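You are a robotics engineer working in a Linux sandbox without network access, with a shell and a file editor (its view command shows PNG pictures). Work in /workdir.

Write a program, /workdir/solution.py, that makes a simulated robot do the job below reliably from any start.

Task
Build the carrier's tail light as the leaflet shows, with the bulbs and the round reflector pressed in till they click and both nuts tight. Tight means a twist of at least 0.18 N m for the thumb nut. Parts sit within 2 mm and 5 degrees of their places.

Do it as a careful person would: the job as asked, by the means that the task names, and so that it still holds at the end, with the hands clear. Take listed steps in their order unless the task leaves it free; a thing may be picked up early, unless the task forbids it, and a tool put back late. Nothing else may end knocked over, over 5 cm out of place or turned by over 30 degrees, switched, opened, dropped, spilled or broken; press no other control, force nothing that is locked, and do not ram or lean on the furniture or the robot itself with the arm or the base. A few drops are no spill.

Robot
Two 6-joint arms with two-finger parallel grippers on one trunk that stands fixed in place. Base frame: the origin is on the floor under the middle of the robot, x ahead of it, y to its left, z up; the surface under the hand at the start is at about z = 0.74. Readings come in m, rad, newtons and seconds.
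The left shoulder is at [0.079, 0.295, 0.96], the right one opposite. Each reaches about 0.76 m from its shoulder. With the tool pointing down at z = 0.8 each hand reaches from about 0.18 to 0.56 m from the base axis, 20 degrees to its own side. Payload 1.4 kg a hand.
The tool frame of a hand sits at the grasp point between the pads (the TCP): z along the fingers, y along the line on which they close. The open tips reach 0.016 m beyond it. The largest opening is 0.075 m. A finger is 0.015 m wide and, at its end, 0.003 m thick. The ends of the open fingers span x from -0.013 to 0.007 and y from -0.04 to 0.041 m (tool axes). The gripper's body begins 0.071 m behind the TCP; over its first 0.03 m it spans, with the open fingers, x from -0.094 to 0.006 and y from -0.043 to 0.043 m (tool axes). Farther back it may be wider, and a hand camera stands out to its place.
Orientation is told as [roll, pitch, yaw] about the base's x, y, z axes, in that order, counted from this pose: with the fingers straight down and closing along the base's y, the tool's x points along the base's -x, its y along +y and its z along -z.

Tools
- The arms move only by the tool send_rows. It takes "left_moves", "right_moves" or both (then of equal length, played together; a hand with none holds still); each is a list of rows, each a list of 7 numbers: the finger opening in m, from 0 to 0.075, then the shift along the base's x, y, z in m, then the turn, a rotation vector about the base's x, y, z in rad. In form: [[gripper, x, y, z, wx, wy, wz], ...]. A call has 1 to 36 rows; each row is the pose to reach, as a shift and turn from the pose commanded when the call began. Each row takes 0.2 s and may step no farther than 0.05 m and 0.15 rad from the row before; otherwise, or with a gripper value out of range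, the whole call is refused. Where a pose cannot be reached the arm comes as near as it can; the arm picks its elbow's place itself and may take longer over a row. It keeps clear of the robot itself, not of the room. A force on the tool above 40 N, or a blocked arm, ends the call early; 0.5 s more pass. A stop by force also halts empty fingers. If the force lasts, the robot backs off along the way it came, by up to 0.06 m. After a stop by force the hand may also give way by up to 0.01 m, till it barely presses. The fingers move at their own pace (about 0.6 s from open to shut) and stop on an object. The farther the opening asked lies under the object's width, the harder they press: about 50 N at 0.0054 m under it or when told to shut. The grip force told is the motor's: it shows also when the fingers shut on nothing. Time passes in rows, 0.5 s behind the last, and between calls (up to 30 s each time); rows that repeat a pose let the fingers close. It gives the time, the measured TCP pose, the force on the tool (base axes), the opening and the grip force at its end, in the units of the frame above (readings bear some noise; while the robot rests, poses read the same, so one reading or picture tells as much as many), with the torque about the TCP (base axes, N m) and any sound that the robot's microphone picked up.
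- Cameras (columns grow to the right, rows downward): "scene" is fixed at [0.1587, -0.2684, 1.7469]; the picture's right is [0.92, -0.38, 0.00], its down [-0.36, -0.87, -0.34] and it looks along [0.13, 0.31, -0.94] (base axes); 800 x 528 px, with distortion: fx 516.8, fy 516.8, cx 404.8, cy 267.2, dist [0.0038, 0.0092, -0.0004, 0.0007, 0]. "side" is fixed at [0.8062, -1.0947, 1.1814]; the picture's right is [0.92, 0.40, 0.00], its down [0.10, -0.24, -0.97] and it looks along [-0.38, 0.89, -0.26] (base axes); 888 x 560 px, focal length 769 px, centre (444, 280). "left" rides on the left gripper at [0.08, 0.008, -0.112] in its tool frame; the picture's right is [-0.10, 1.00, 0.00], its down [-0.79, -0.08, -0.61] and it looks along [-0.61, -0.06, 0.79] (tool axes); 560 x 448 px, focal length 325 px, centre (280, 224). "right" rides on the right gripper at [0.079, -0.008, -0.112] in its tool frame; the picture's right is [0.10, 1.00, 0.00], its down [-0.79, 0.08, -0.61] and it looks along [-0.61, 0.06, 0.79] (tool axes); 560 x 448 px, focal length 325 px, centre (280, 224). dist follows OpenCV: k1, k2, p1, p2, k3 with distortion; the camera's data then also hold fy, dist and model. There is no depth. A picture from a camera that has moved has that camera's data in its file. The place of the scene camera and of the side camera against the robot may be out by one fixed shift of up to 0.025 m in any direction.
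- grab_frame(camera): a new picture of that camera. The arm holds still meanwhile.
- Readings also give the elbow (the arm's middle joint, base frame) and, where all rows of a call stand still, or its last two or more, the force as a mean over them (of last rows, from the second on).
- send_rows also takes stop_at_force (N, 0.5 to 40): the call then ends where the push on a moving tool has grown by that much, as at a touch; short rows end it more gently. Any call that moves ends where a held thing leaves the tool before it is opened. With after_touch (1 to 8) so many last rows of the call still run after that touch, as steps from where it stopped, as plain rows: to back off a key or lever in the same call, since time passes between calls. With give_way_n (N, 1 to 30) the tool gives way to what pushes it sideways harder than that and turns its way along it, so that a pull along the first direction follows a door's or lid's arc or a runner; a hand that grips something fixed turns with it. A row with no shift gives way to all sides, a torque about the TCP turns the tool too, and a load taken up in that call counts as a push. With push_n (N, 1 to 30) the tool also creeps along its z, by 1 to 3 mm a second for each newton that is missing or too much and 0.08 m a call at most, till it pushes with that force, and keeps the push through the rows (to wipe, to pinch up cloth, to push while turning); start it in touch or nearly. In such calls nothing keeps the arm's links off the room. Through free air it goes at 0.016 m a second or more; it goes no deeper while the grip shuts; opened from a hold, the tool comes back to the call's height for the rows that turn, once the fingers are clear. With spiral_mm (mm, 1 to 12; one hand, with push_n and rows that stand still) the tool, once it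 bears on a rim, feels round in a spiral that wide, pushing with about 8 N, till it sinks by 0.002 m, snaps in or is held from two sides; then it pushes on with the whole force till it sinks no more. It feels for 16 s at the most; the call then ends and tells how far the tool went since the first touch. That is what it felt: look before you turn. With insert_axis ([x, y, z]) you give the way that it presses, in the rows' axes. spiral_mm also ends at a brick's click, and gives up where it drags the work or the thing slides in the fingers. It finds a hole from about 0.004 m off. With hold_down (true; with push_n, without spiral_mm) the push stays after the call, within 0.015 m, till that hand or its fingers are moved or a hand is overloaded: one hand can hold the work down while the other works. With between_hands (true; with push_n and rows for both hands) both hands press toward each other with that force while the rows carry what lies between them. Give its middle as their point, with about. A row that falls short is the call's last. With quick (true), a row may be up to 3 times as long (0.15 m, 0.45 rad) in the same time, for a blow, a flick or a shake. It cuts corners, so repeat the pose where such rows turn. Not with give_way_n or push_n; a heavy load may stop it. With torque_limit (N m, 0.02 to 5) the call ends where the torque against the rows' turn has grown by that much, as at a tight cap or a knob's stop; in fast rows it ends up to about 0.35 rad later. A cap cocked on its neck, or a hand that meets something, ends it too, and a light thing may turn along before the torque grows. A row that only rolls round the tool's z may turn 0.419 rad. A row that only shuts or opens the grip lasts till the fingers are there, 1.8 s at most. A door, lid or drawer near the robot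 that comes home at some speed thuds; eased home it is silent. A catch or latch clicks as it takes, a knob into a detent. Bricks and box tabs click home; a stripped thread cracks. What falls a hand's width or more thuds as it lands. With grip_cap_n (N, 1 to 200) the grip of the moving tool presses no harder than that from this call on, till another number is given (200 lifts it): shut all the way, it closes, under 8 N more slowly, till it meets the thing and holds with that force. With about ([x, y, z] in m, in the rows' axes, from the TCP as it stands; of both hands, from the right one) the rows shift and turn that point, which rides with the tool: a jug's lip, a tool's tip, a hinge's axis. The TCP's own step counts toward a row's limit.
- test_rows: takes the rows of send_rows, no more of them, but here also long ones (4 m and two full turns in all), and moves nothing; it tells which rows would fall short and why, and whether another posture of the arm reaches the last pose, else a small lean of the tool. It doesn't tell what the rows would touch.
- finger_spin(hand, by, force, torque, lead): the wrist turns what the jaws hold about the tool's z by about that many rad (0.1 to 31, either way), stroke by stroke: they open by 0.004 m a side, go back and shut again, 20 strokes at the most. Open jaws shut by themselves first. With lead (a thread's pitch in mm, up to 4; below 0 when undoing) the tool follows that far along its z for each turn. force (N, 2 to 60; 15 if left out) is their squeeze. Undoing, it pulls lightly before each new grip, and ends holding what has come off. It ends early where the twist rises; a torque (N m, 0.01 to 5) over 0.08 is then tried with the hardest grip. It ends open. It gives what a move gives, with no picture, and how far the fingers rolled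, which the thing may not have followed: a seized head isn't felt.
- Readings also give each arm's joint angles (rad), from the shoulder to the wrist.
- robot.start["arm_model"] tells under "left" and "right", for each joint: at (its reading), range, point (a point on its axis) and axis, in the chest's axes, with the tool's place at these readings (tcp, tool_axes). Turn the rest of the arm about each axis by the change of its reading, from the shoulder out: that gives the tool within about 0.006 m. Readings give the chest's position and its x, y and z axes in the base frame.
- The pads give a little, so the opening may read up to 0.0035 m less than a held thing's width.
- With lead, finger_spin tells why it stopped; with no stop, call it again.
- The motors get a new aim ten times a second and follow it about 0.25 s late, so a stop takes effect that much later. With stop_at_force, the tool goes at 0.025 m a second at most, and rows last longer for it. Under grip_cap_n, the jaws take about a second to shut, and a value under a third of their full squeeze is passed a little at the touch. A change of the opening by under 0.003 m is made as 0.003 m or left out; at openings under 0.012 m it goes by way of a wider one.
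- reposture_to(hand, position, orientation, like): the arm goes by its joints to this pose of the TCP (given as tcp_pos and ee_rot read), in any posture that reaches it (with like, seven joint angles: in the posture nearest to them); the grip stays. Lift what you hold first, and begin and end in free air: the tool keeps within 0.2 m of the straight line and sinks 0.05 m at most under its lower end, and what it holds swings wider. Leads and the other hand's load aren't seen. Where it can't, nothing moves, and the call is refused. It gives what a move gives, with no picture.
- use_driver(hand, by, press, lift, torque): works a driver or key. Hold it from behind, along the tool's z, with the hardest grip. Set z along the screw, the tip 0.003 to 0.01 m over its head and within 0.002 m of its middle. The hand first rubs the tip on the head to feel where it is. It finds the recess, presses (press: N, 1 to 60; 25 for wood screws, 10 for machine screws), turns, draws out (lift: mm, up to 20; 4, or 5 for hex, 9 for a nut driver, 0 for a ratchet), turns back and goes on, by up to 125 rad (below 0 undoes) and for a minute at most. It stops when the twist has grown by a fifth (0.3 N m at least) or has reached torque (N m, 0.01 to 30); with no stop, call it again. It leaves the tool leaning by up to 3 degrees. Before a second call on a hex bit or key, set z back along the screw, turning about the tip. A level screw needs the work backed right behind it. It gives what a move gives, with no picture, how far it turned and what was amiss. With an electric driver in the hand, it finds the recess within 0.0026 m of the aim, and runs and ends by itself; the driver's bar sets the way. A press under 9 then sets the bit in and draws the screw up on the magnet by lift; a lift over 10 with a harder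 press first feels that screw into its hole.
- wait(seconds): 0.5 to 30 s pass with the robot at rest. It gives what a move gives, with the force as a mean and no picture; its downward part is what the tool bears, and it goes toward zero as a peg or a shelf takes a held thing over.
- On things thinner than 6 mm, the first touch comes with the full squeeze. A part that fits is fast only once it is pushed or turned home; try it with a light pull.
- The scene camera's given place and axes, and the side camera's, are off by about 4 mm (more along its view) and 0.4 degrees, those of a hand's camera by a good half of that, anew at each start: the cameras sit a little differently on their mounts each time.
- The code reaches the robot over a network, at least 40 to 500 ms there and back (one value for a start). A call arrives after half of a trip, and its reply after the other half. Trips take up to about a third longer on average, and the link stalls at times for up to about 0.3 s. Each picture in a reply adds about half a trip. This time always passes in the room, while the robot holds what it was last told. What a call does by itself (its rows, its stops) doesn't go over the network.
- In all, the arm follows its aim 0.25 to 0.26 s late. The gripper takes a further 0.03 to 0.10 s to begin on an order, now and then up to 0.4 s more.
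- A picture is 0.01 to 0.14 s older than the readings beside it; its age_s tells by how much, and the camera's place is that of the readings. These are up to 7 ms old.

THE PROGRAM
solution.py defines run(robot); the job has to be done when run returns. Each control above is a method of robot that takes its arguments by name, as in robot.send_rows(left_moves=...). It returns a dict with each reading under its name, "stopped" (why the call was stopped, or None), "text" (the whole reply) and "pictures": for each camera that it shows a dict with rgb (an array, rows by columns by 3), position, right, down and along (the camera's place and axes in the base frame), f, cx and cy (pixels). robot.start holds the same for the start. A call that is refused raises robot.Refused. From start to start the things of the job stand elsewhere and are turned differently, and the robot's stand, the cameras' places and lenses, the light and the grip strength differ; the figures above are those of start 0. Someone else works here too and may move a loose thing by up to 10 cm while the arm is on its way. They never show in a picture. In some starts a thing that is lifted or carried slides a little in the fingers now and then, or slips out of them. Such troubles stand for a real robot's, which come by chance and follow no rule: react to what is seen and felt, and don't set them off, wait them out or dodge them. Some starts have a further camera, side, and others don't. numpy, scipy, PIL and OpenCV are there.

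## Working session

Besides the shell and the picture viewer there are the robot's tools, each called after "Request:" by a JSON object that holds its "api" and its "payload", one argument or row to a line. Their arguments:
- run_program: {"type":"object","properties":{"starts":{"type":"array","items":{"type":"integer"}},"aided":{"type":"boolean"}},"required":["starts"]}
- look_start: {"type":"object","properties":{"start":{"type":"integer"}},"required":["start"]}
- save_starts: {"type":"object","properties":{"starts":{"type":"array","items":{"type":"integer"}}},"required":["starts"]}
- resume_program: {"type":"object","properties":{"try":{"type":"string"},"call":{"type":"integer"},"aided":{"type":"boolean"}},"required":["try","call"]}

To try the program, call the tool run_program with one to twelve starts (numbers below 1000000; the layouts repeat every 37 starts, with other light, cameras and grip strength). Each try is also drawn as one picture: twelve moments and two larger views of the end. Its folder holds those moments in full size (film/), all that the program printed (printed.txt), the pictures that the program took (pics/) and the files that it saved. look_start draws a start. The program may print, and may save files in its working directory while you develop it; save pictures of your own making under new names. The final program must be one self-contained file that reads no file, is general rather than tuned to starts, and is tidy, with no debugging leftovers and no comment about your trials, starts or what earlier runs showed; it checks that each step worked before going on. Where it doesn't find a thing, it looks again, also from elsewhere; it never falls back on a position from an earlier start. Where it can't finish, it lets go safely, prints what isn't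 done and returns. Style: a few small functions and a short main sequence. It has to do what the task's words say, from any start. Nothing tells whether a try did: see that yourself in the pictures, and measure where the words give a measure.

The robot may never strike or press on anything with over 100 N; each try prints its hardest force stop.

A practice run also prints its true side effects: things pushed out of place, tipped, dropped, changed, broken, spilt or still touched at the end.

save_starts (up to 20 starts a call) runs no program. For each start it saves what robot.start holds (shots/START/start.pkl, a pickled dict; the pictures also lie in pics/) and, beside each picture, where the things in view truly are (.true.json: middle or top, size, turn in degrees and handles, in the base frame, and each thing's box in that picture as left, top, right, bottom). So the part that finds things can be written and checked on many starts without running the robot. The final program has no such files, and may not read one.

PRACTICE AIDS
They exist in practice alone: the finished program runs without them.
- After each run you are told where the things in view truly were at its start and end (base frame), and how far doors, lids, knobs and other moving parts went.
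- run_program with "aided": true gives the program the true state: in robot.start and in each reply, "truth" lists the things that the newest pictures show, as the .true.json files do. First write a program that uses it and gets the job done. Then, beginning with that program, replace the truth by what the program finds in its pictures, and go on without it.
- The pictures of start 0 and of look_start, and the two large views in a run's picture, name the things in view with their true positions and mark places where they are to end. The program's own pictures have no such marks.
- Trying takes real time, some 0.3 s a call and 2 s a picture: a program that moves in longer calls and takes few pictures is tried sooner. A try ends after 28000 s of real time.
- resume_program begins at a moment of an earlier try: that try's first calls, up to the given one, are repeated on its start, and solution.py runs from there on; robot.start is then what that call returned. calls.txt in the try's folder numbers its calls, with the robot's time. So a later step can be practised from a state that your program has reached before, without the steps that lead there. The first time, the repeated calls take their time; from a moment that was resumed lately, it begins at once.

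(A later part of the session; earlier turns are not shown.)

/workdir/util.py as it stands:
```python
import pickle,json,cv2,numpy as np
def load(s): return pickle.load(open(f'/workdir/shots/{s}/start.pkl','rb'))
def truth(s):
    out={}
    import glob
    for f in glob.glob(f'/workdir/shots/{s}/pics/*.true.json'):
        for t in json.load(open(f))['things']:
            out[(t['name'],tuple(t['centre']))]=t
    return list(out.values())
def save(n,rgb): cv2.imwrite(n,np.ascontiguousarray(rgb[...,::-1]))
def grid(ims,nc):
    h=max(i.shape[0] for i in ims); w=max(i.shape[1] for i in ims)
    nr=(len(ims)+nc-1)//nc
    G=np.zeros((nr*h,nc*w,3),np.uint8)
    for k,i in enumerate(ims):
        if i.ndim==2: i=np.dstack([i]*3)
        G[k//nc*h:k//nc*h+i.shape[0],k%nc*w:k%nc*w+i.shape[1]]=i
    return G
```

```bash
cd /workdir; cat >> util.py <<'E'
def proj(p,P):
    P=np.asarray(P,float); d=P-np.asarray(p['position'])
    x=d@np.asarray(p['right']); y=d@np.asarray(p['down']); z=d@np.asarray(p['along'])
    x=x/z; y=y/z
    if 'dist' in p:
        k1,k2,p1,p2,k3=p['dist']; r2=x*x+y*y; g=1+k1*r2+k2*r2*r2+k3*r2**3
        x,y=x*g+2*p1*x*y+p2*(r2+2*x*x), y*g+p1*(r2+2*y*y)+2*p2*x*y
    return np.stack([p['f']*x+p['cx'],p.get('fy',p['f'])*y+p['cy']],-1)
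def ortho(p,x0,x1,y0,y1,z,res):
    X,Y=np.meshgrid(np.arange(x1,x0,-res),np.arange(y1,y0,-res),indexing='ij')
    uv=proj(p,np.stack([X,Y,0*X+z],-1)).astype(np.float32)
    return cv2.remap(p['rgb'],uv[...,0],uv[...,1],cv2.INTER_CUBIC)
E
python3 -c "
from util import *
ims=[]
for s in range(40):
    d=load(s); b=[t for t in truth(s) if t['name']=='lens bezel'][0]
    print(s,b['centre'],b['yaw'],b['foot_top_z'],set(t['name'] for t in truth(s))-{'lens bezel','orange lens','push-fit bulb','red lens','white lens','reflector cup'},len(truth(s)))
    x,y,z=b['centre']
    im=ortho(d['pictures']['scene'],x-.36,x+.34,y-.48,y+.48,.755,.0015)
    cv2.putText(im,str(s),(5,25),0,.9,(255,255,0),2)
    ims.append(im)
for k in range(4): save(f'tmp/o{k}.png',grid(ims[k*9+3:k*9+12],3))
"
```

```text
0 [0.47, 0.02, 0.763] -90.0 [0.759, 0.768] set() 16
1 [0.47, 0.02, 0.763] -90.0 [0.759, 0.768] set() 16
2 [0.57, 0.12, 0.763] -90.0 [0.759, 0.768] set() 16
3 [0.57, 0.02, 0.763] -90.0 [0.759, 0.768] set() 16
4 [0.47, 0.07, 0.763] -90.0 [0.759, 0.768] set() 16
5 [0.47, -0.08, 0.763] -90.0 [0.759, 0.768] set() 16
6 [0.62, 0.02, 0.763] -90.0 [0.759, 0.768] set() 16
7 [0.47, 0.02, 0.763] -90.0 [0.759, 0.768] set() 16
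8 [0.57, 0.02, 0.763] -90.0 [0.759, 0.768] set() 16
9 [0.52, -0.08, 0.763] -90.0 [0.759, 0.768] set() 16
10 [0.47, -0.03, 0.763] -90.0 [0.759, 0.768] set() 16
11 [0.57, -0.03, 0.763] -90.0 [0.759, 0.768] set() 16
12 [0.52, 0.07, 0.763] -90.0 [0.759, 0.768] set() 16
13 [0.57, 0.07, 0.763] -90.0 [0.759, 0.768] set() 16
14 [0.57, -0.08, 0.763] -90.0 [0.759, 0.768] set() 16
15 [0.47, 0.12, 0.763] -90.0 [0.759, 0.768] set() 16
16 [0.57, -0.08, 0.763] -90.0 [0.759, 0.768] set() 16
17 [0.47, -0.08, 0.763] -90.0 [0.759, 0.768] set() 16
18 [0.47, -0.03, 0.763] -90.0 [0.759, 0.768] set() 16
19 [0.57, -0.03, 0.763] -90.0 [0.759, 0.768] set() 16
20 [0.52, 0.07, 0.763] -90.0 [0.759, 0.768] set() 16
21 [0.57, 0.12, 0.763] -90.0 [0.759, 0.768] set() 16
22 [0.47, 0.07, 0.763] -90.0 [0.759, 0.768] set() 16
23 [0.57, 0.07, 0.763] -90.0 [0.759, 0.768] set() 16
24 [0.52, -0.03, 0.763] -90.0 [0.759, 0.768] set() 16
25 [0.52, 0.02, 0.763] -90.0 [0.759, 0.768] set() 16
26 [0.62, 0.07, 0.763] -90.0 [0.759, 0.768] set() 16
27 [0.47, -0.03, 0.763] -90.0 [0.759, 0.768] set() 16
28 [0.47, 0.07, 0.763] -90.0 [0.759, 0.768] set() 16
29 [0.57, 0.02, 0.763] -90.0 [0.759, 0.768] set() 16
30 [0.57, -0.03, 0.763] -90.0 [0.759, 0.768] set() 16
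31 [0.57, -0.03, 0.763] -90.0 [0.759, 0.768] set() 16
32 [0.47, 0.02, 0.763] -90.0 [0.759, 0.768] set() 16
33 [0.57, -0.03, 0.763] -90.0 [0.759, 0.768] set() 16
34 [0.57, -0.03, 0.763] -90.0 [0.759, 0.768] set() 16
35 [0.47, 0.12, 0.763] -90.0 [0.759, 0.768] set() 16
36 [0.52, 0.02, 0.763] -90.0 [0.759, 0.768] set() 16
37 [0.47, 0.02, 0.763] -90.0 [0.759, 0.768] set() 16
38 [0.47, 0.02, 0.763] -90.0 [0.759, 0.768] set() 16
39 [0.57, 0.12, 0.763] -90.0 [0.759, 0.768] set() 16
```

View /workdir/tmp/o1.png

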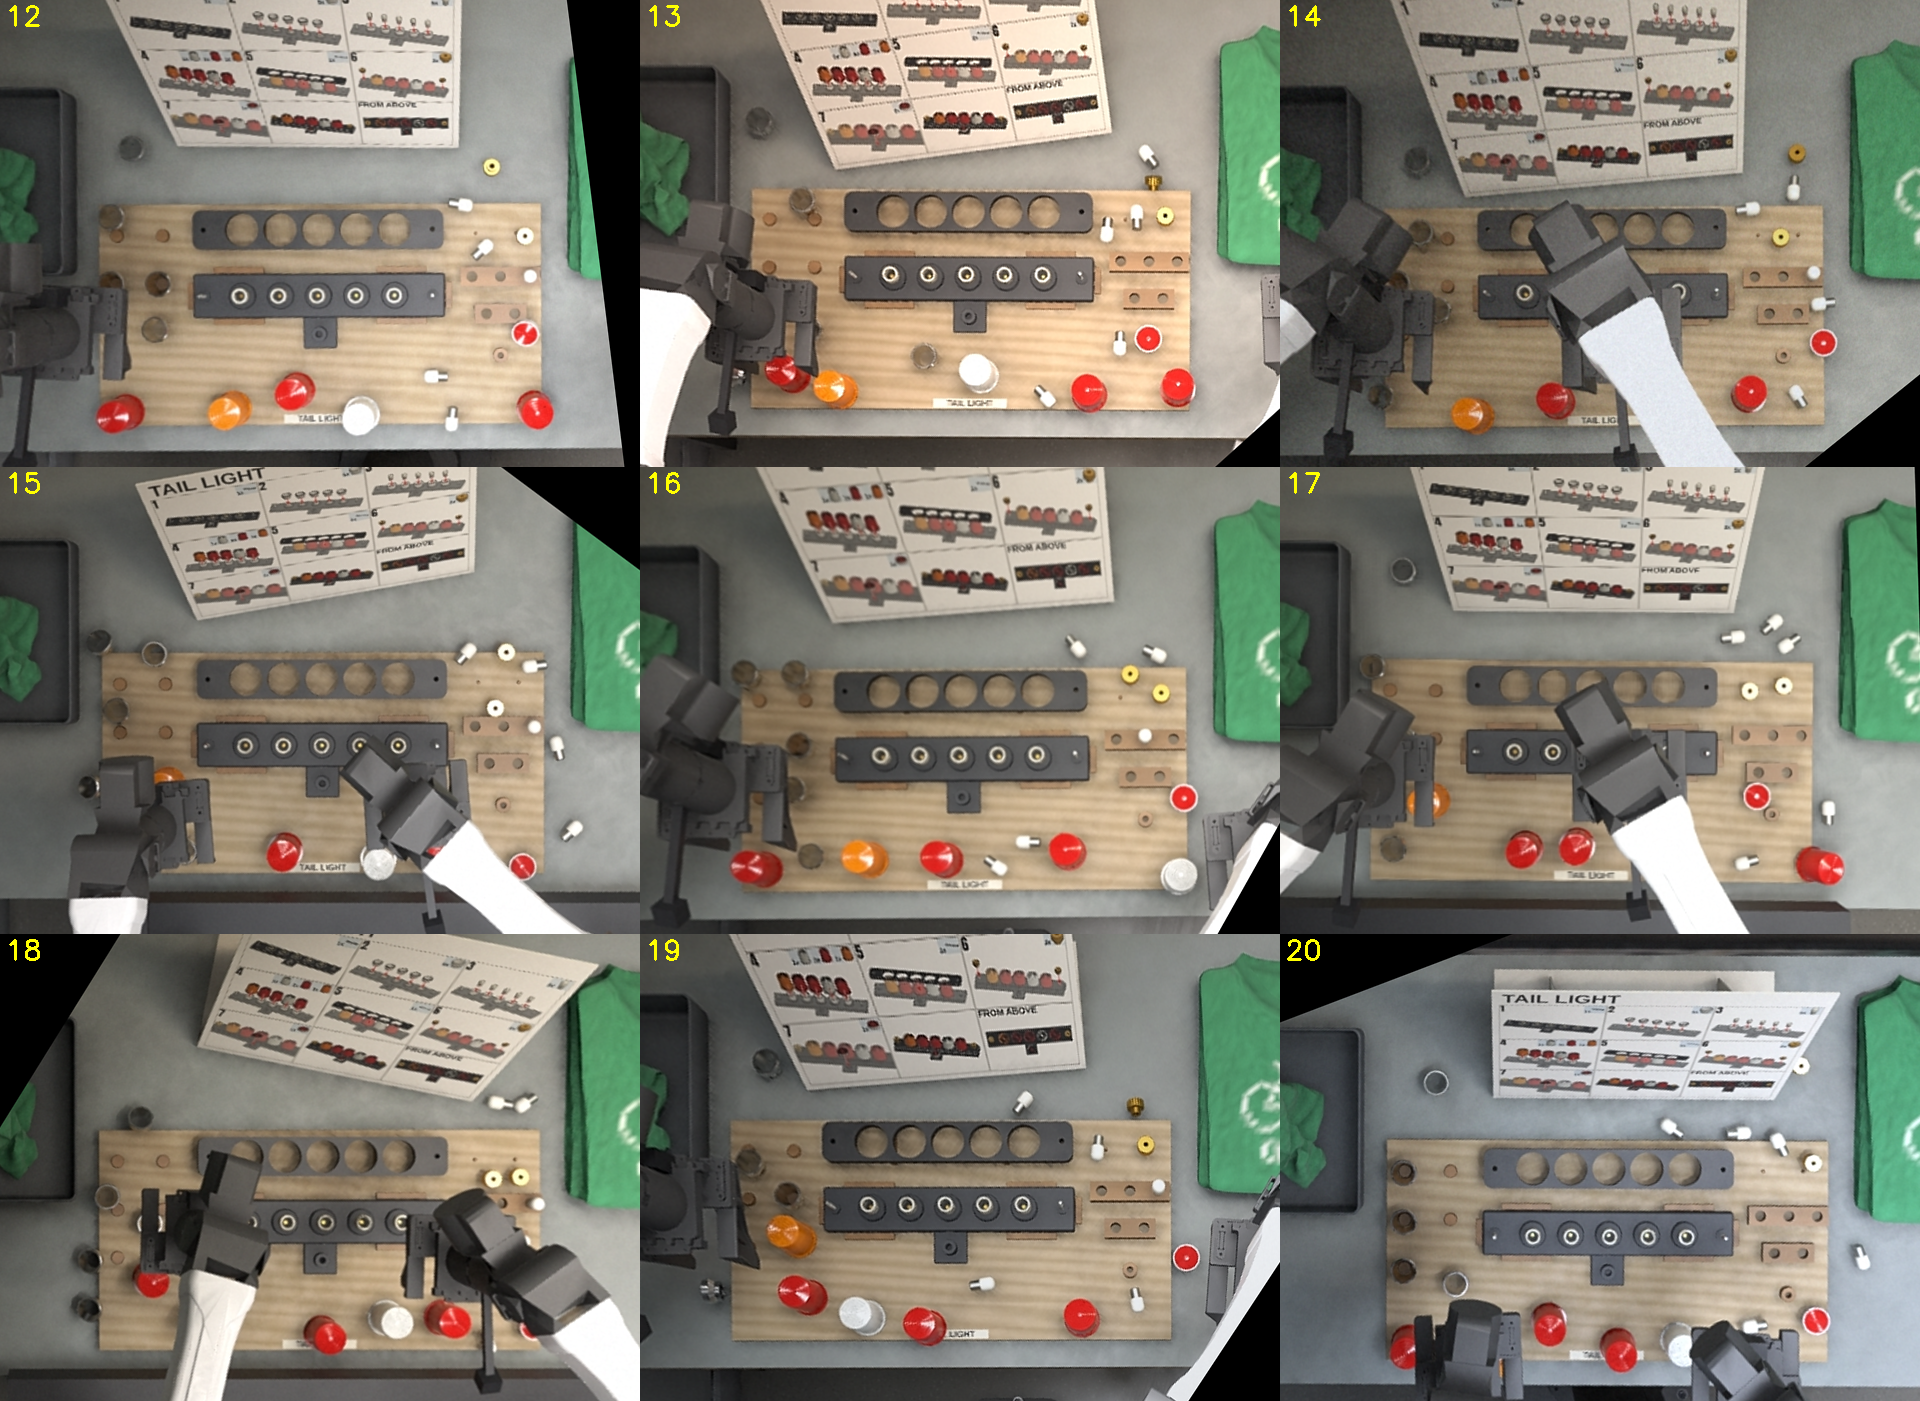

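View /workdir/tmp/o2.png

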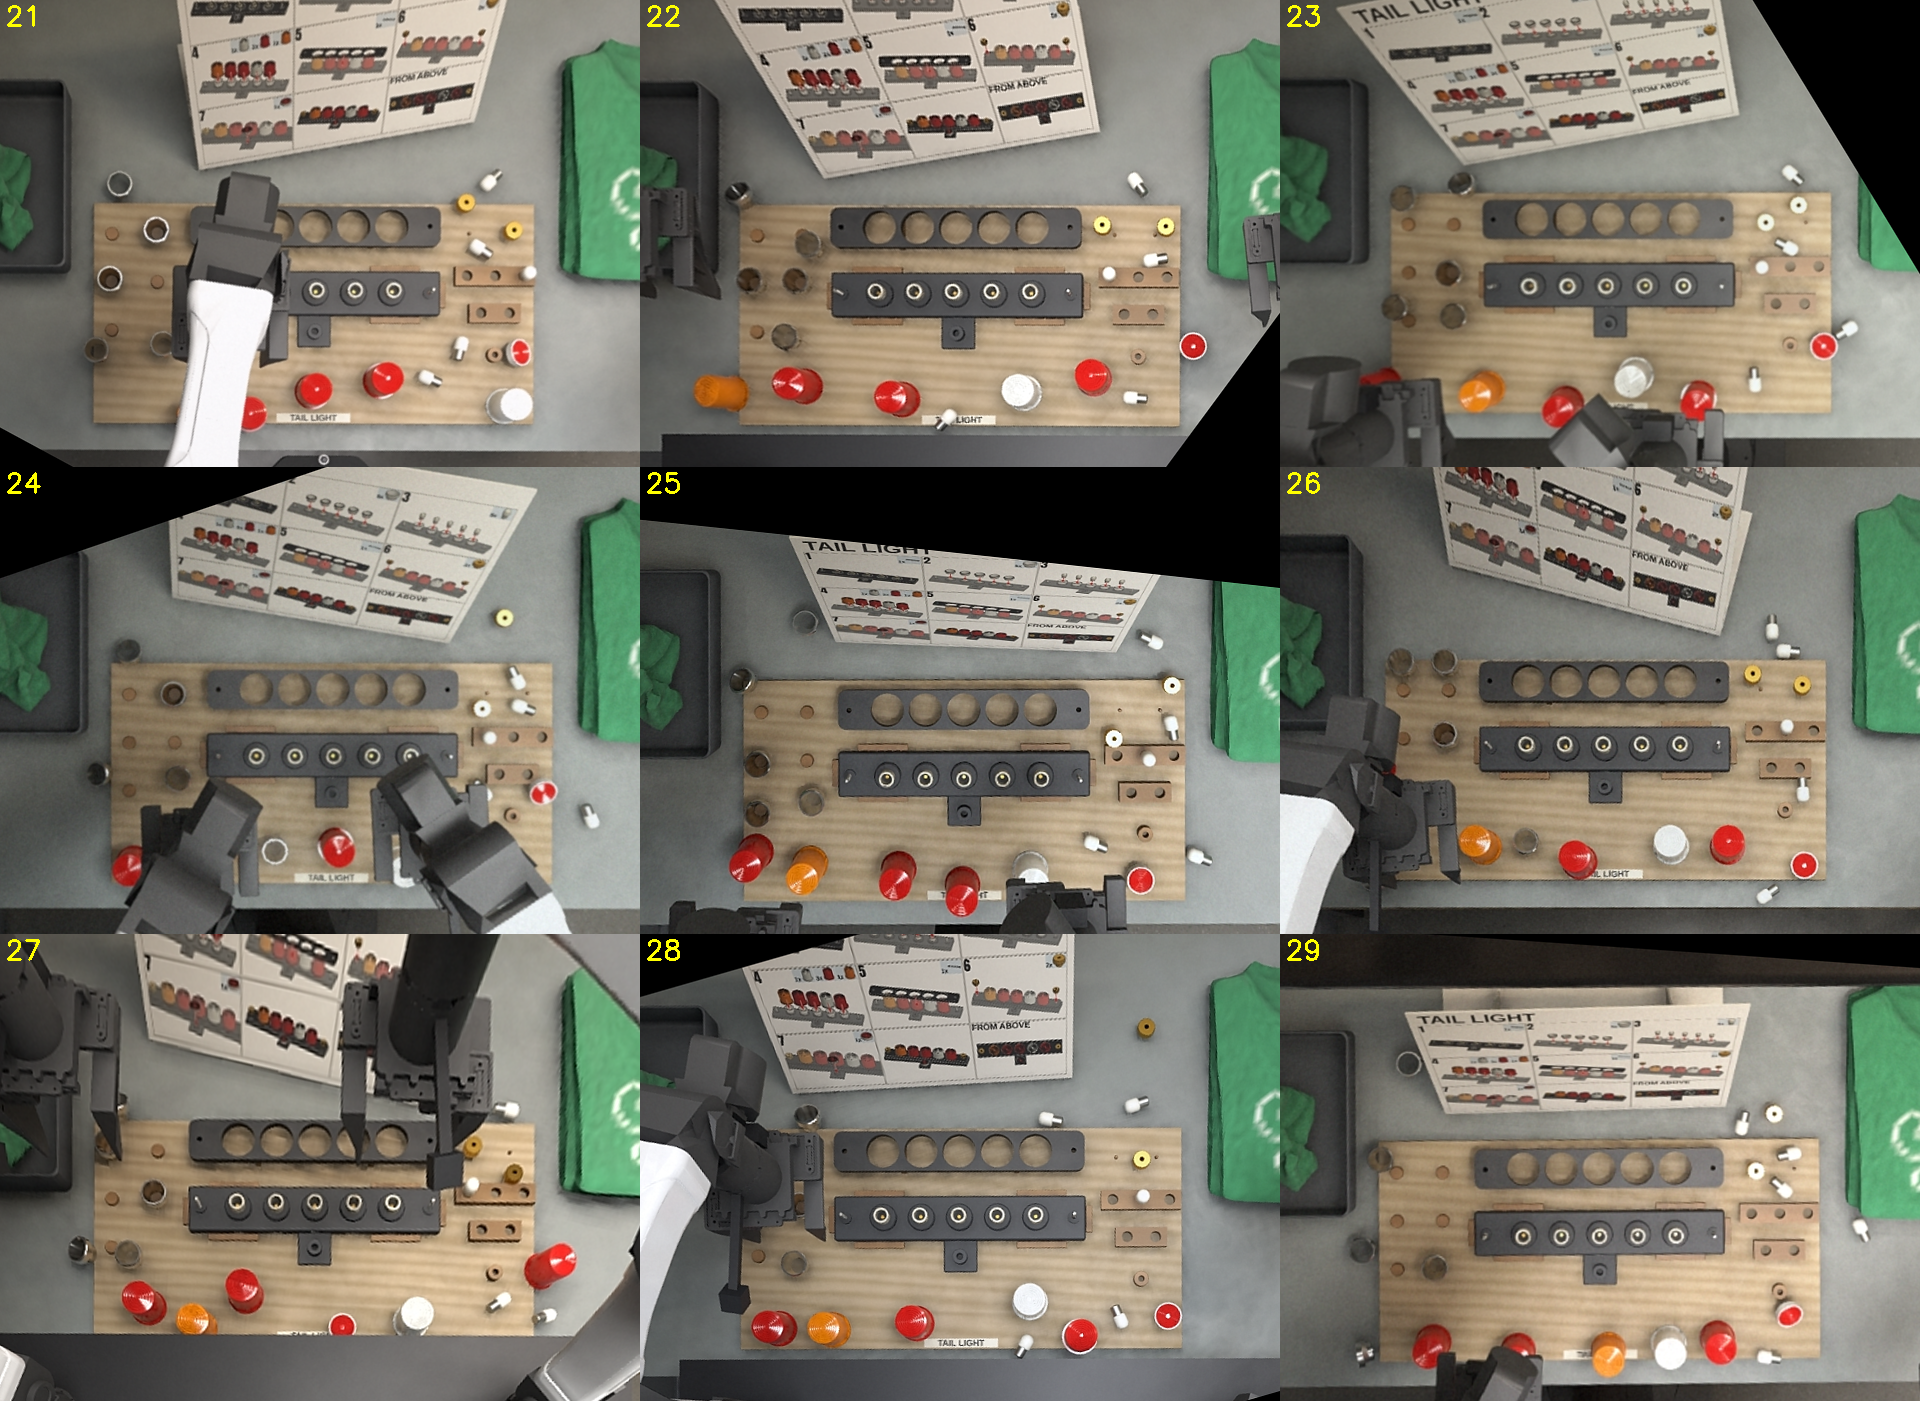

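View /workdir/tmp/o3.png

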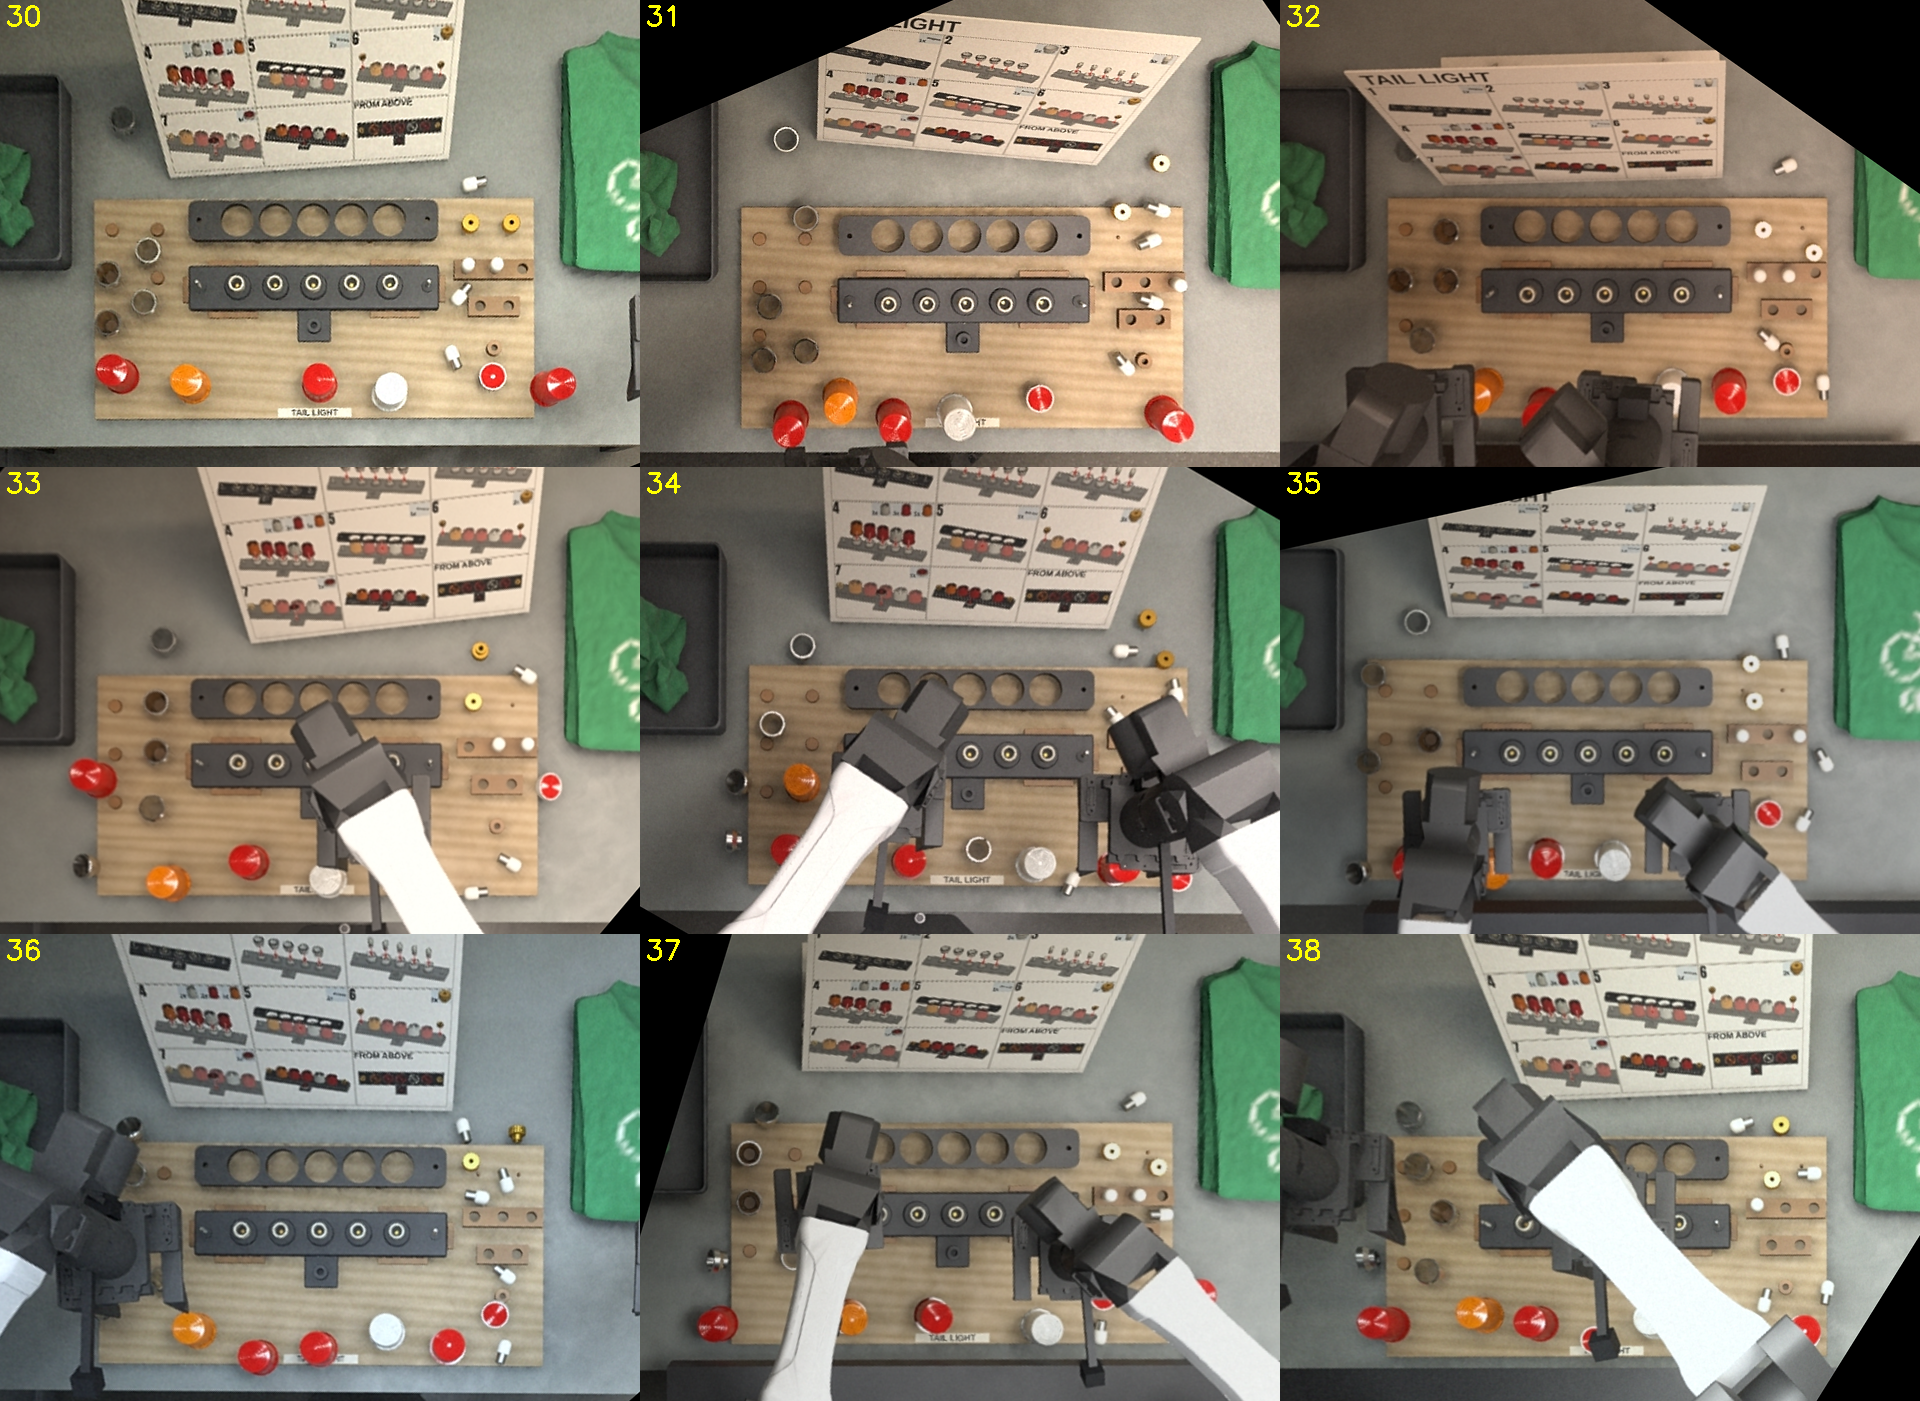

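```bash
cd /workdir; cat > solution.py <<'E'
import numpy as np, pickle, time, os
from scipy.spatial.transform import Rotation as Rot
R0=np.diag([-1.,1,-1])
LOG=[]
def run(robot):
    st=dict(robot.start)
    print(os.getcwd(), os.cpu_count(), [a for a in dir(robot) if not a.startswith('_')])
    def pose(h):
        return np.array(st[h+'_tcp_pos']), Rot.from_euler('xyz',st[h+'_ee_rot'])
    def move(h,p,e,g=0.075,**kw):
        p0,r0=pose(h); d=np.array(p)-p0; w=(Rot.from_euler('ZYZ',np.radians(e))*r0.inv()).as_rotvec()
        n=int(max(np.linalg.norm(d)/0.04,np.linalg.norm(w)/0.13))+1
        rows=[[g,*(d*k/n),*(w*k/n)] for k in range(1,n+1)]
        t=time.time()
        r=robot.send_rows(**{h+'_moves':rows},**kw); st.update(r)
        print('move',h,p,e,'->',r[h+'_tcp_pos'],r[h+'_ee_rot'],r['stopped'],list(r['pictures']),round(time.time()-t,2))
        return r
    def shot(c):
        t=time.time()
        r=robot.grab_frame(camera=c); print('shot',c,list(r['pictures']),round(time.time()-t,2))
        LOG.append({**st,**r,'pictures':{k:dict(v) for k,v in r['pictures'].items()}})
        return r
    r=move('left',[.3,.42,.97],[0,0,0]); print(r['text']); print(list(r))
    r=shot('scene'); print(r['text']); print(list(r))
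    for p,e in [([.36,.27,.83],[0,0,0]),([.38,.13,.82],[0,0,0]),([.3,.02,.82],[0,0,0]),([.3,.37,.80],[0,0,0]),([.22,.17,.83],[0,0,0]),([.47,.14,.80],[0,0,0]),([.46,.1,.95],[-20,-35,0]),([.3,.42,.97],[0,0,0])]:
        move('left',p,e); shot('left')
    for p,e in [([.3,-.3,.9],[0,0,0]),([.38,-.25,.82],[0,0,0]),([.46,-.24,.80],[0,0,0]),([.38,-.13,.82],[0,0,0]),([.26,-.22,.83],[0,0,0]),([.46,-.13,.80],[0,0,0]),([.46,-.1,.95],[20,-35,0])]:
        move('right',p,e); shot('right')
    print(robot.test_rows(right_moves=[[.075,.3,0,0,0,0,0]])['text'])
    pickle.dump(LOG,open('log.pkl','wb'))
E
```

```text
(no output)
```

Request:
{"api": "run_program", "payload": {
  "starts": [0],
  "aided": true
}}

```text
start 0: the program ran to its end; ended at 36 s after 33 calls; force stops 0; side effects: none; picture: runs/003_start0/film.png
truly, at the start (base frame, m): reflector cup middle [0.463, 0.322, 0.76], turned -90.0 degrees; orange lens middle [0.221, 0.174, 0.773], turned 143.0 degrees; reflector cup middle [0.52, 0.297, 0.756], turned 88.0 degrees; red lens middle [0.223, 0.051, 0.773], turned 91.0 degrees; reflector cup middle [0.391, 0.322, 0.76], turned -90.0 degrees; red lens middle [0.254, -0.33, 0.769], turned -54.0 degrees; reflector cup middle [0.31, 0.257, 0.76], turned 57.0 degrees; white lens middle [0.206, -0.108, 0.773], turned 121.0 degrees; reflector cup middle [0.305, 0.37, 0.757], turned -161.0 degrees; red lens middle [0.211, 0.37, 0.769], turned 144.0 degrees; lens bezel middle [0.47, 0.02, 0.763], turned -90.0 degrees; push-fit bulb middle [0.4, -0.206, 0.767], turned -90.0 degrees; push-fit bulb middle [0.4, -0.248, 0.767], turned -90.0 degrees; push-fit bulb middle [0.541, -0.251, 0.749], turned 123.0 degrees; push-fit bulb middle [0.198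, -0.198, 0.758], turned -6.0 degrees; push-fit bulb middle [0.372, -0.287, 0.758], turned 87.0 degrees
truly, at the end (base frame, m): reflector cup middle [0.463, 0.322, 0.76], turned -90.0 degrees; orange lens middle [0.221, 0.174, 0.773], turned 143.0 degrees; reflector cup middle [0.52, 0.297, 0.756], turned 88.0 degrees; red lens middle [0.223, 0.051, 0.773], turned 91.0 degrees; reflector cup middle [0.391, 0.322, 0.76], turned -90.0 degrees; red lens middle [0.254, -0.33, 0.769], turned -54.0 degrees; reflector cup middle [0.31, 0.257, 0.76], turned 57.0 degrees; white lens middle [0.206, -0.108, 0.773], turned 121.0 degrees; reflector cup middle [0.305, 0.37, 0.757], turned -161.0 degrees; red lens middle [0.211, 0.37, 0.769], turned 144.0 degrees; lens bezel middle [0.47, 0.02, 0.763], turned -90.0 degrees; push-fit bulb middle [0.4, -0.206, 0.767], turned -90.0 degrees; push-fit bulb middle [0.4, -0.248, 0.767], turned -90.0 degrees; push-fit bulb middle [0.541, -0.251, 0.749], turned 123.0 degrees; push-fit bulb middle [0.198, -0.198, 0.758], turned -6.0 degrees; push-fit bulb middle [0.372, -0.287, 0.758], turned 87.0 degrees
ft_grip_width', 'left_gripper_force', 'left_joint angles', 'left_elbow', 'right_tcp_pos', 'right_ee_rot', 'right_contact_force', 'right_ft_torque', 'right_grip_width', 'right_gripper_force', 'right_joint angles', 'right_elbow', "left joints allow a turn about the tool's z of", 'chest position', 'chest axes', 'truth', 'pictures']
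shot scene ['scene'] 0.82
taken
['stopped', 'text', 'taken', 'truth', 'pictures']
move left [0.36, 0.27, 0.83] [0, 0, 0] -> [0.3596, 0.2723, 0.8324] [-0.005, 0.003, -0.007] None [] 1.51
shot left ['left'] 0.53
move left [0.38, 0.13, 0.82] [0, 0, 0] -> [0.3817, 0.1298, 0.819] [-0.009, -0.004, 0.0] None [] 1.11
shot left ['left'] 0.51
move left [0.3, 0.02, 0.82] [0, 0, 0] -> [0.3002, 0.0166, 0.8214] [0.002, 0.003, -0.002] None [] 1.08
shot left ['left'] 0.69
move left [0.3, 0.37, 0.8] [0, 0, 0] -> [0.2992, 0.372, 0.7972] [0.019, 0.003, 0.005] None [] 1.79
shot left ['left'] 0.51
move left [0.22, 0.17, 0.83] [0, 0, 0] -> [0.2183, 0.1716, 0.8306] [-0.015, -0.002, 0.0] None [] 1.48
shot left ['left'] 0.73
move left [0.47, 0.14, 0.8] [0, 0, 0] -> [0.4695, 0.1368, 0.8022] [-0.005, -0.009, -0.002] None [] 1.57
shot left ['left'] 0.51
move left [0.46, 0.1, 0.95] [-20, -35, 0] -> [0.4672, 0.0997, 0.9478] [0.0, -0.597, -0.335] None [] 1.34
shot left ['left'] 0.52
move left [0.3, 0.42, 0.97] [0, 0, 0] -> [0.2977, 0.4231, 0.9704] [0.0, -0.009, -0.014] None [] 1.97
shot left ['left'] 0.51
move right [0.3, -0.3, 0.9] [0, 0, 0] -> [0.2982, -0.2993, 0.9032] [0.0, -0.003, 0.0] None [] 1.21
shot right ['right'] 0.52
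move right [0.38, -0.25, 0.82] [0, 0, 0] -> [0.3813, -0.2511, 0.8158] [0.002, 0.002, 0.0] None [] 1.13
shot right ['right'] 0.68
move right [0.46, -0.24, 0.8] [0, 0, 0] -> [0.4607, -0.2416, 0.8026] [0.004, -0.007, 0.0] None [] 1.05
shot right ['right'] 0.51
move right [0.38, -0.13, 0.82] [0, 0, 0] -> [0.3785, -0.1297, 0.8185] [-0.007, 0.016, 0.0] None [] 1.16
shot right ['right'] 0.51
move right [0.26, -0.22, 0.83] [0, 0, 0] -> [0.2608, -0.2209, 0.8305] [0.002, -0.004, -0.002] None [] 1.17
shot right ['right'] 0.79
move right [0.46, -0.13, 0.8] [0, 0, 0] -> [0.4621, -0.128, 0.8031] [0.005, -0.011, 0.0] None [] 1.42
shot right ['right'] 0.5
move right [0.46, -0.1, 0.95] [20, -35, 0] -> [0.458, -0.099, 0.9434] [-0.007, -0.593, 0.344] None [] 1.62
shot right ['right'] 0.52
right hand would fall short: row 1 (row 1: the arm can't take that pose from this posture; short by 0.143 m and 0.0 rad; no clear posture reaches the last pose from here)
```

```bash
cd /workdir; ls runs/003_start0 runs/003_start0/*/ | head -70 | tr '\n' ' '; head -c 2500 runs/003_start0/printed.txt; head -5 runs/003_start0/calls.txt; python3 -c "
from util import *
L=pickle.load(open('runs/003_start0/log.pkl','rb'))
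ims=[list(l['pictures'].values())[0]['rgb'] for l in L[1:]]
save('tmp/a.png',grid([cv2.resize(i,None,fx=1.5,fy=1.5,interpolation=cv2.INTER_CUBIC) for i in [ims[k] for k in (0,1,3,4,5,6)]],2))
save('tmp/b.png',grid([cv2.resize(i,None,fx=1.5,fy=1.5,interpolation=cv2.INTER_CUBIC) for i in [ims[k] for k in (9,10,11,12,13,14)]],2))
print({k:v for k,v in L[1]['pictures']['left'].items() if k!='rgb'})
"
```

```text
runs/003_start0: calls.txt film film.png log.pkl pics printed.txt solution.py  runs/003_start0/film/: 00_0s.png 01_2s.png 02_2s.png 03_8s.png 04_13s.png 05_18s.png 06_18s.png 07_25s.png 08_31s.png 09_36s.png 10_36s.png 11_36s.png  runs/003_start0/pics/: 000_left.json 000_left.png 000_right.json 000_right.png 000_scene.json 000_scene.png 000_side.json 000_side.png 002_scene.json 002_scene.png 004_left.json 004_left.png 006_left.json 006_left.png 009_left.json 009_left.png 011_left.json 011_left.png 014_left.json 014_left.png 016_left.json 016_left.png 018_left.json 018_left.png 021_left.json 021_left.png 023_right.json 023_right.png 026_right.json 026_right.png 028_right.json 028_right.png 030_right.json 030_right.png 033_right.json 033_right.png 035_right.json 035_right.png 037_right.json 037_right.png /workdir/runs/003_start0 2 ['Refused', 'start']
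move left [0.3, 0.42, 0.97] [0, 0, 0] -> [0.2983, 0.4189, 0.9693] [0.007, -0.002, 0.002] None [] 1.3
clock: 1.9
left_tcp_pos: [0.2983, 0.4189, 0.9693]
left_ee_rot: [0.007, -0.002, 0.002]
left_contact_force: [-5.1, -4.1, -3.0]
left_ft_torque: [0.09, -0.01, 0.1]
left_grip_width: 0.0749
left_gripper_force: 0.0
left_joint angles: [-0.396, 0.127, 0.0, 1.731, 1.279, 1.576, -0.394]
left_elbow: [0.1092, 0.321, 1.222]
right_tcp_pos: [0.2907, -0.4122, 0.9639]
right_ee_rot: [-0.012, 0.011, 0.001]
right_contact_force: [-0.6, 0.0, 0.3]
right_ft_torque: [0.01, 0.03, 0.01]
right_grip_width: 0.0749
right_gripper_force: 0.1
right_joint angles: [-0.379, 0.099, 0.0, 1.787, 1.26, 1.585, -0.38]
right_elbow: [0.1031, -0.317, 1.2231]
left joints allow a turn about the tool's z of: [1.745, -2.618]
chest position: [0.0, 0.0001, 0.9602]
chest axes: [[1.0, 0.0, 0.0], [0.0, 1.0, 0.0], [0.0, 0.0, 1.0]]
['stopped', 'text', 'clock', 'left_tcp_pos', 'left_ee_rot', 'left_contact_force', 'left_ft_torque', 'left_grip_width', 'left_gripper_force', 'left_joint angles', 'left_elbow', 'right_tcp_pos', 'right_ee_rot', 'right_contact_force', 'right_ft_torque', 'right_grip_width', 'right_gripper_force', 'right_joint angles', 'right_elbow', "left joints allow a turn about the tool's z of", 'chest position', 'chest axes', 'truth', 'pictures']
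shot scene ['scene'] 0.82
taken
['stopped', 'text', 'taken', 'truth', 'pictures']
move left [0.36, 0.27, 0.83] [0, 0, 0] -> [0.3596, 0.2723, 0.8324] [-0.005, 0.003, -0.007] None [] 1.51
shot left ['left'] 0.53
move left [0.38, 0.13, 0.82] [0, 0, 0] -> [0.3817, 0.1298, 0.819] [-0.009, -0.004, 0.0] None [] 1.11
shot left ['left'] 0.51
move left [0.3, 0.02, 0.82] [0, 0, 0] -> [0.3002, 0.0166, 0.8214] [0.002, 0.003, -0.002] None [] 1.08
shot left ['left'] 0.69
move left [0.3, 0.37, 0.8] [0, 0, 0] -> [0.2992, 0.372, 0.7972] [0.019, 0.003, 0.005] None [] 1.79
shot left ['left'] 0.51
move left [0.22, 0.17, 0.83] [0, 0, 0] -> [0.2183, 0.1716, 0.8306] [-0.015, -0.002, 0.0] None [] 1.48
shot left ['left'] 0.73
move left [0.47, 0.14, 0.8] [0, 0, 0] -> [0.4695, 0.1368, 0.8022] [-0.005, -0.009, -0.002] None [] 1.57
shot left ['left'] 0.51
move left [0.46, 0.1, 0.95] [-20, -35, 0] -> [0.4672, 0.0997, 0.9478] [0.0, -0.597, -0.335] None [] 1.34
shot left ['left'] 0.52
move left [0.3, 0.42, 0.97] [0, 0, 0] -> [0.2977, 0.4231, 0.9704] [0.0, -0.009, -0.014] None [] 1.97
shot left ['left'] 0.51
move right [0.3, -0.3, 0.9] [0, 0, 0] -1 1.9 s send_rows
2 2.1 s grab_frame
3 4.2 s send_rows
4 4.4 s grab_frame
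5 6.1 s send_rows
{'position': array([0.2808, 0.2808, 0.9451]), 'right': array([ 0.1045,  0.9945, -0.0063]), 'down': array([ 0.7912, -0.0792,  0.6065]), 'along': array([ 0.6026, -0.0684, -0.7951]), 'f': 324.9, 'cx': 280.0, 'cy': 224.0, 'age_s': 0.042}
```

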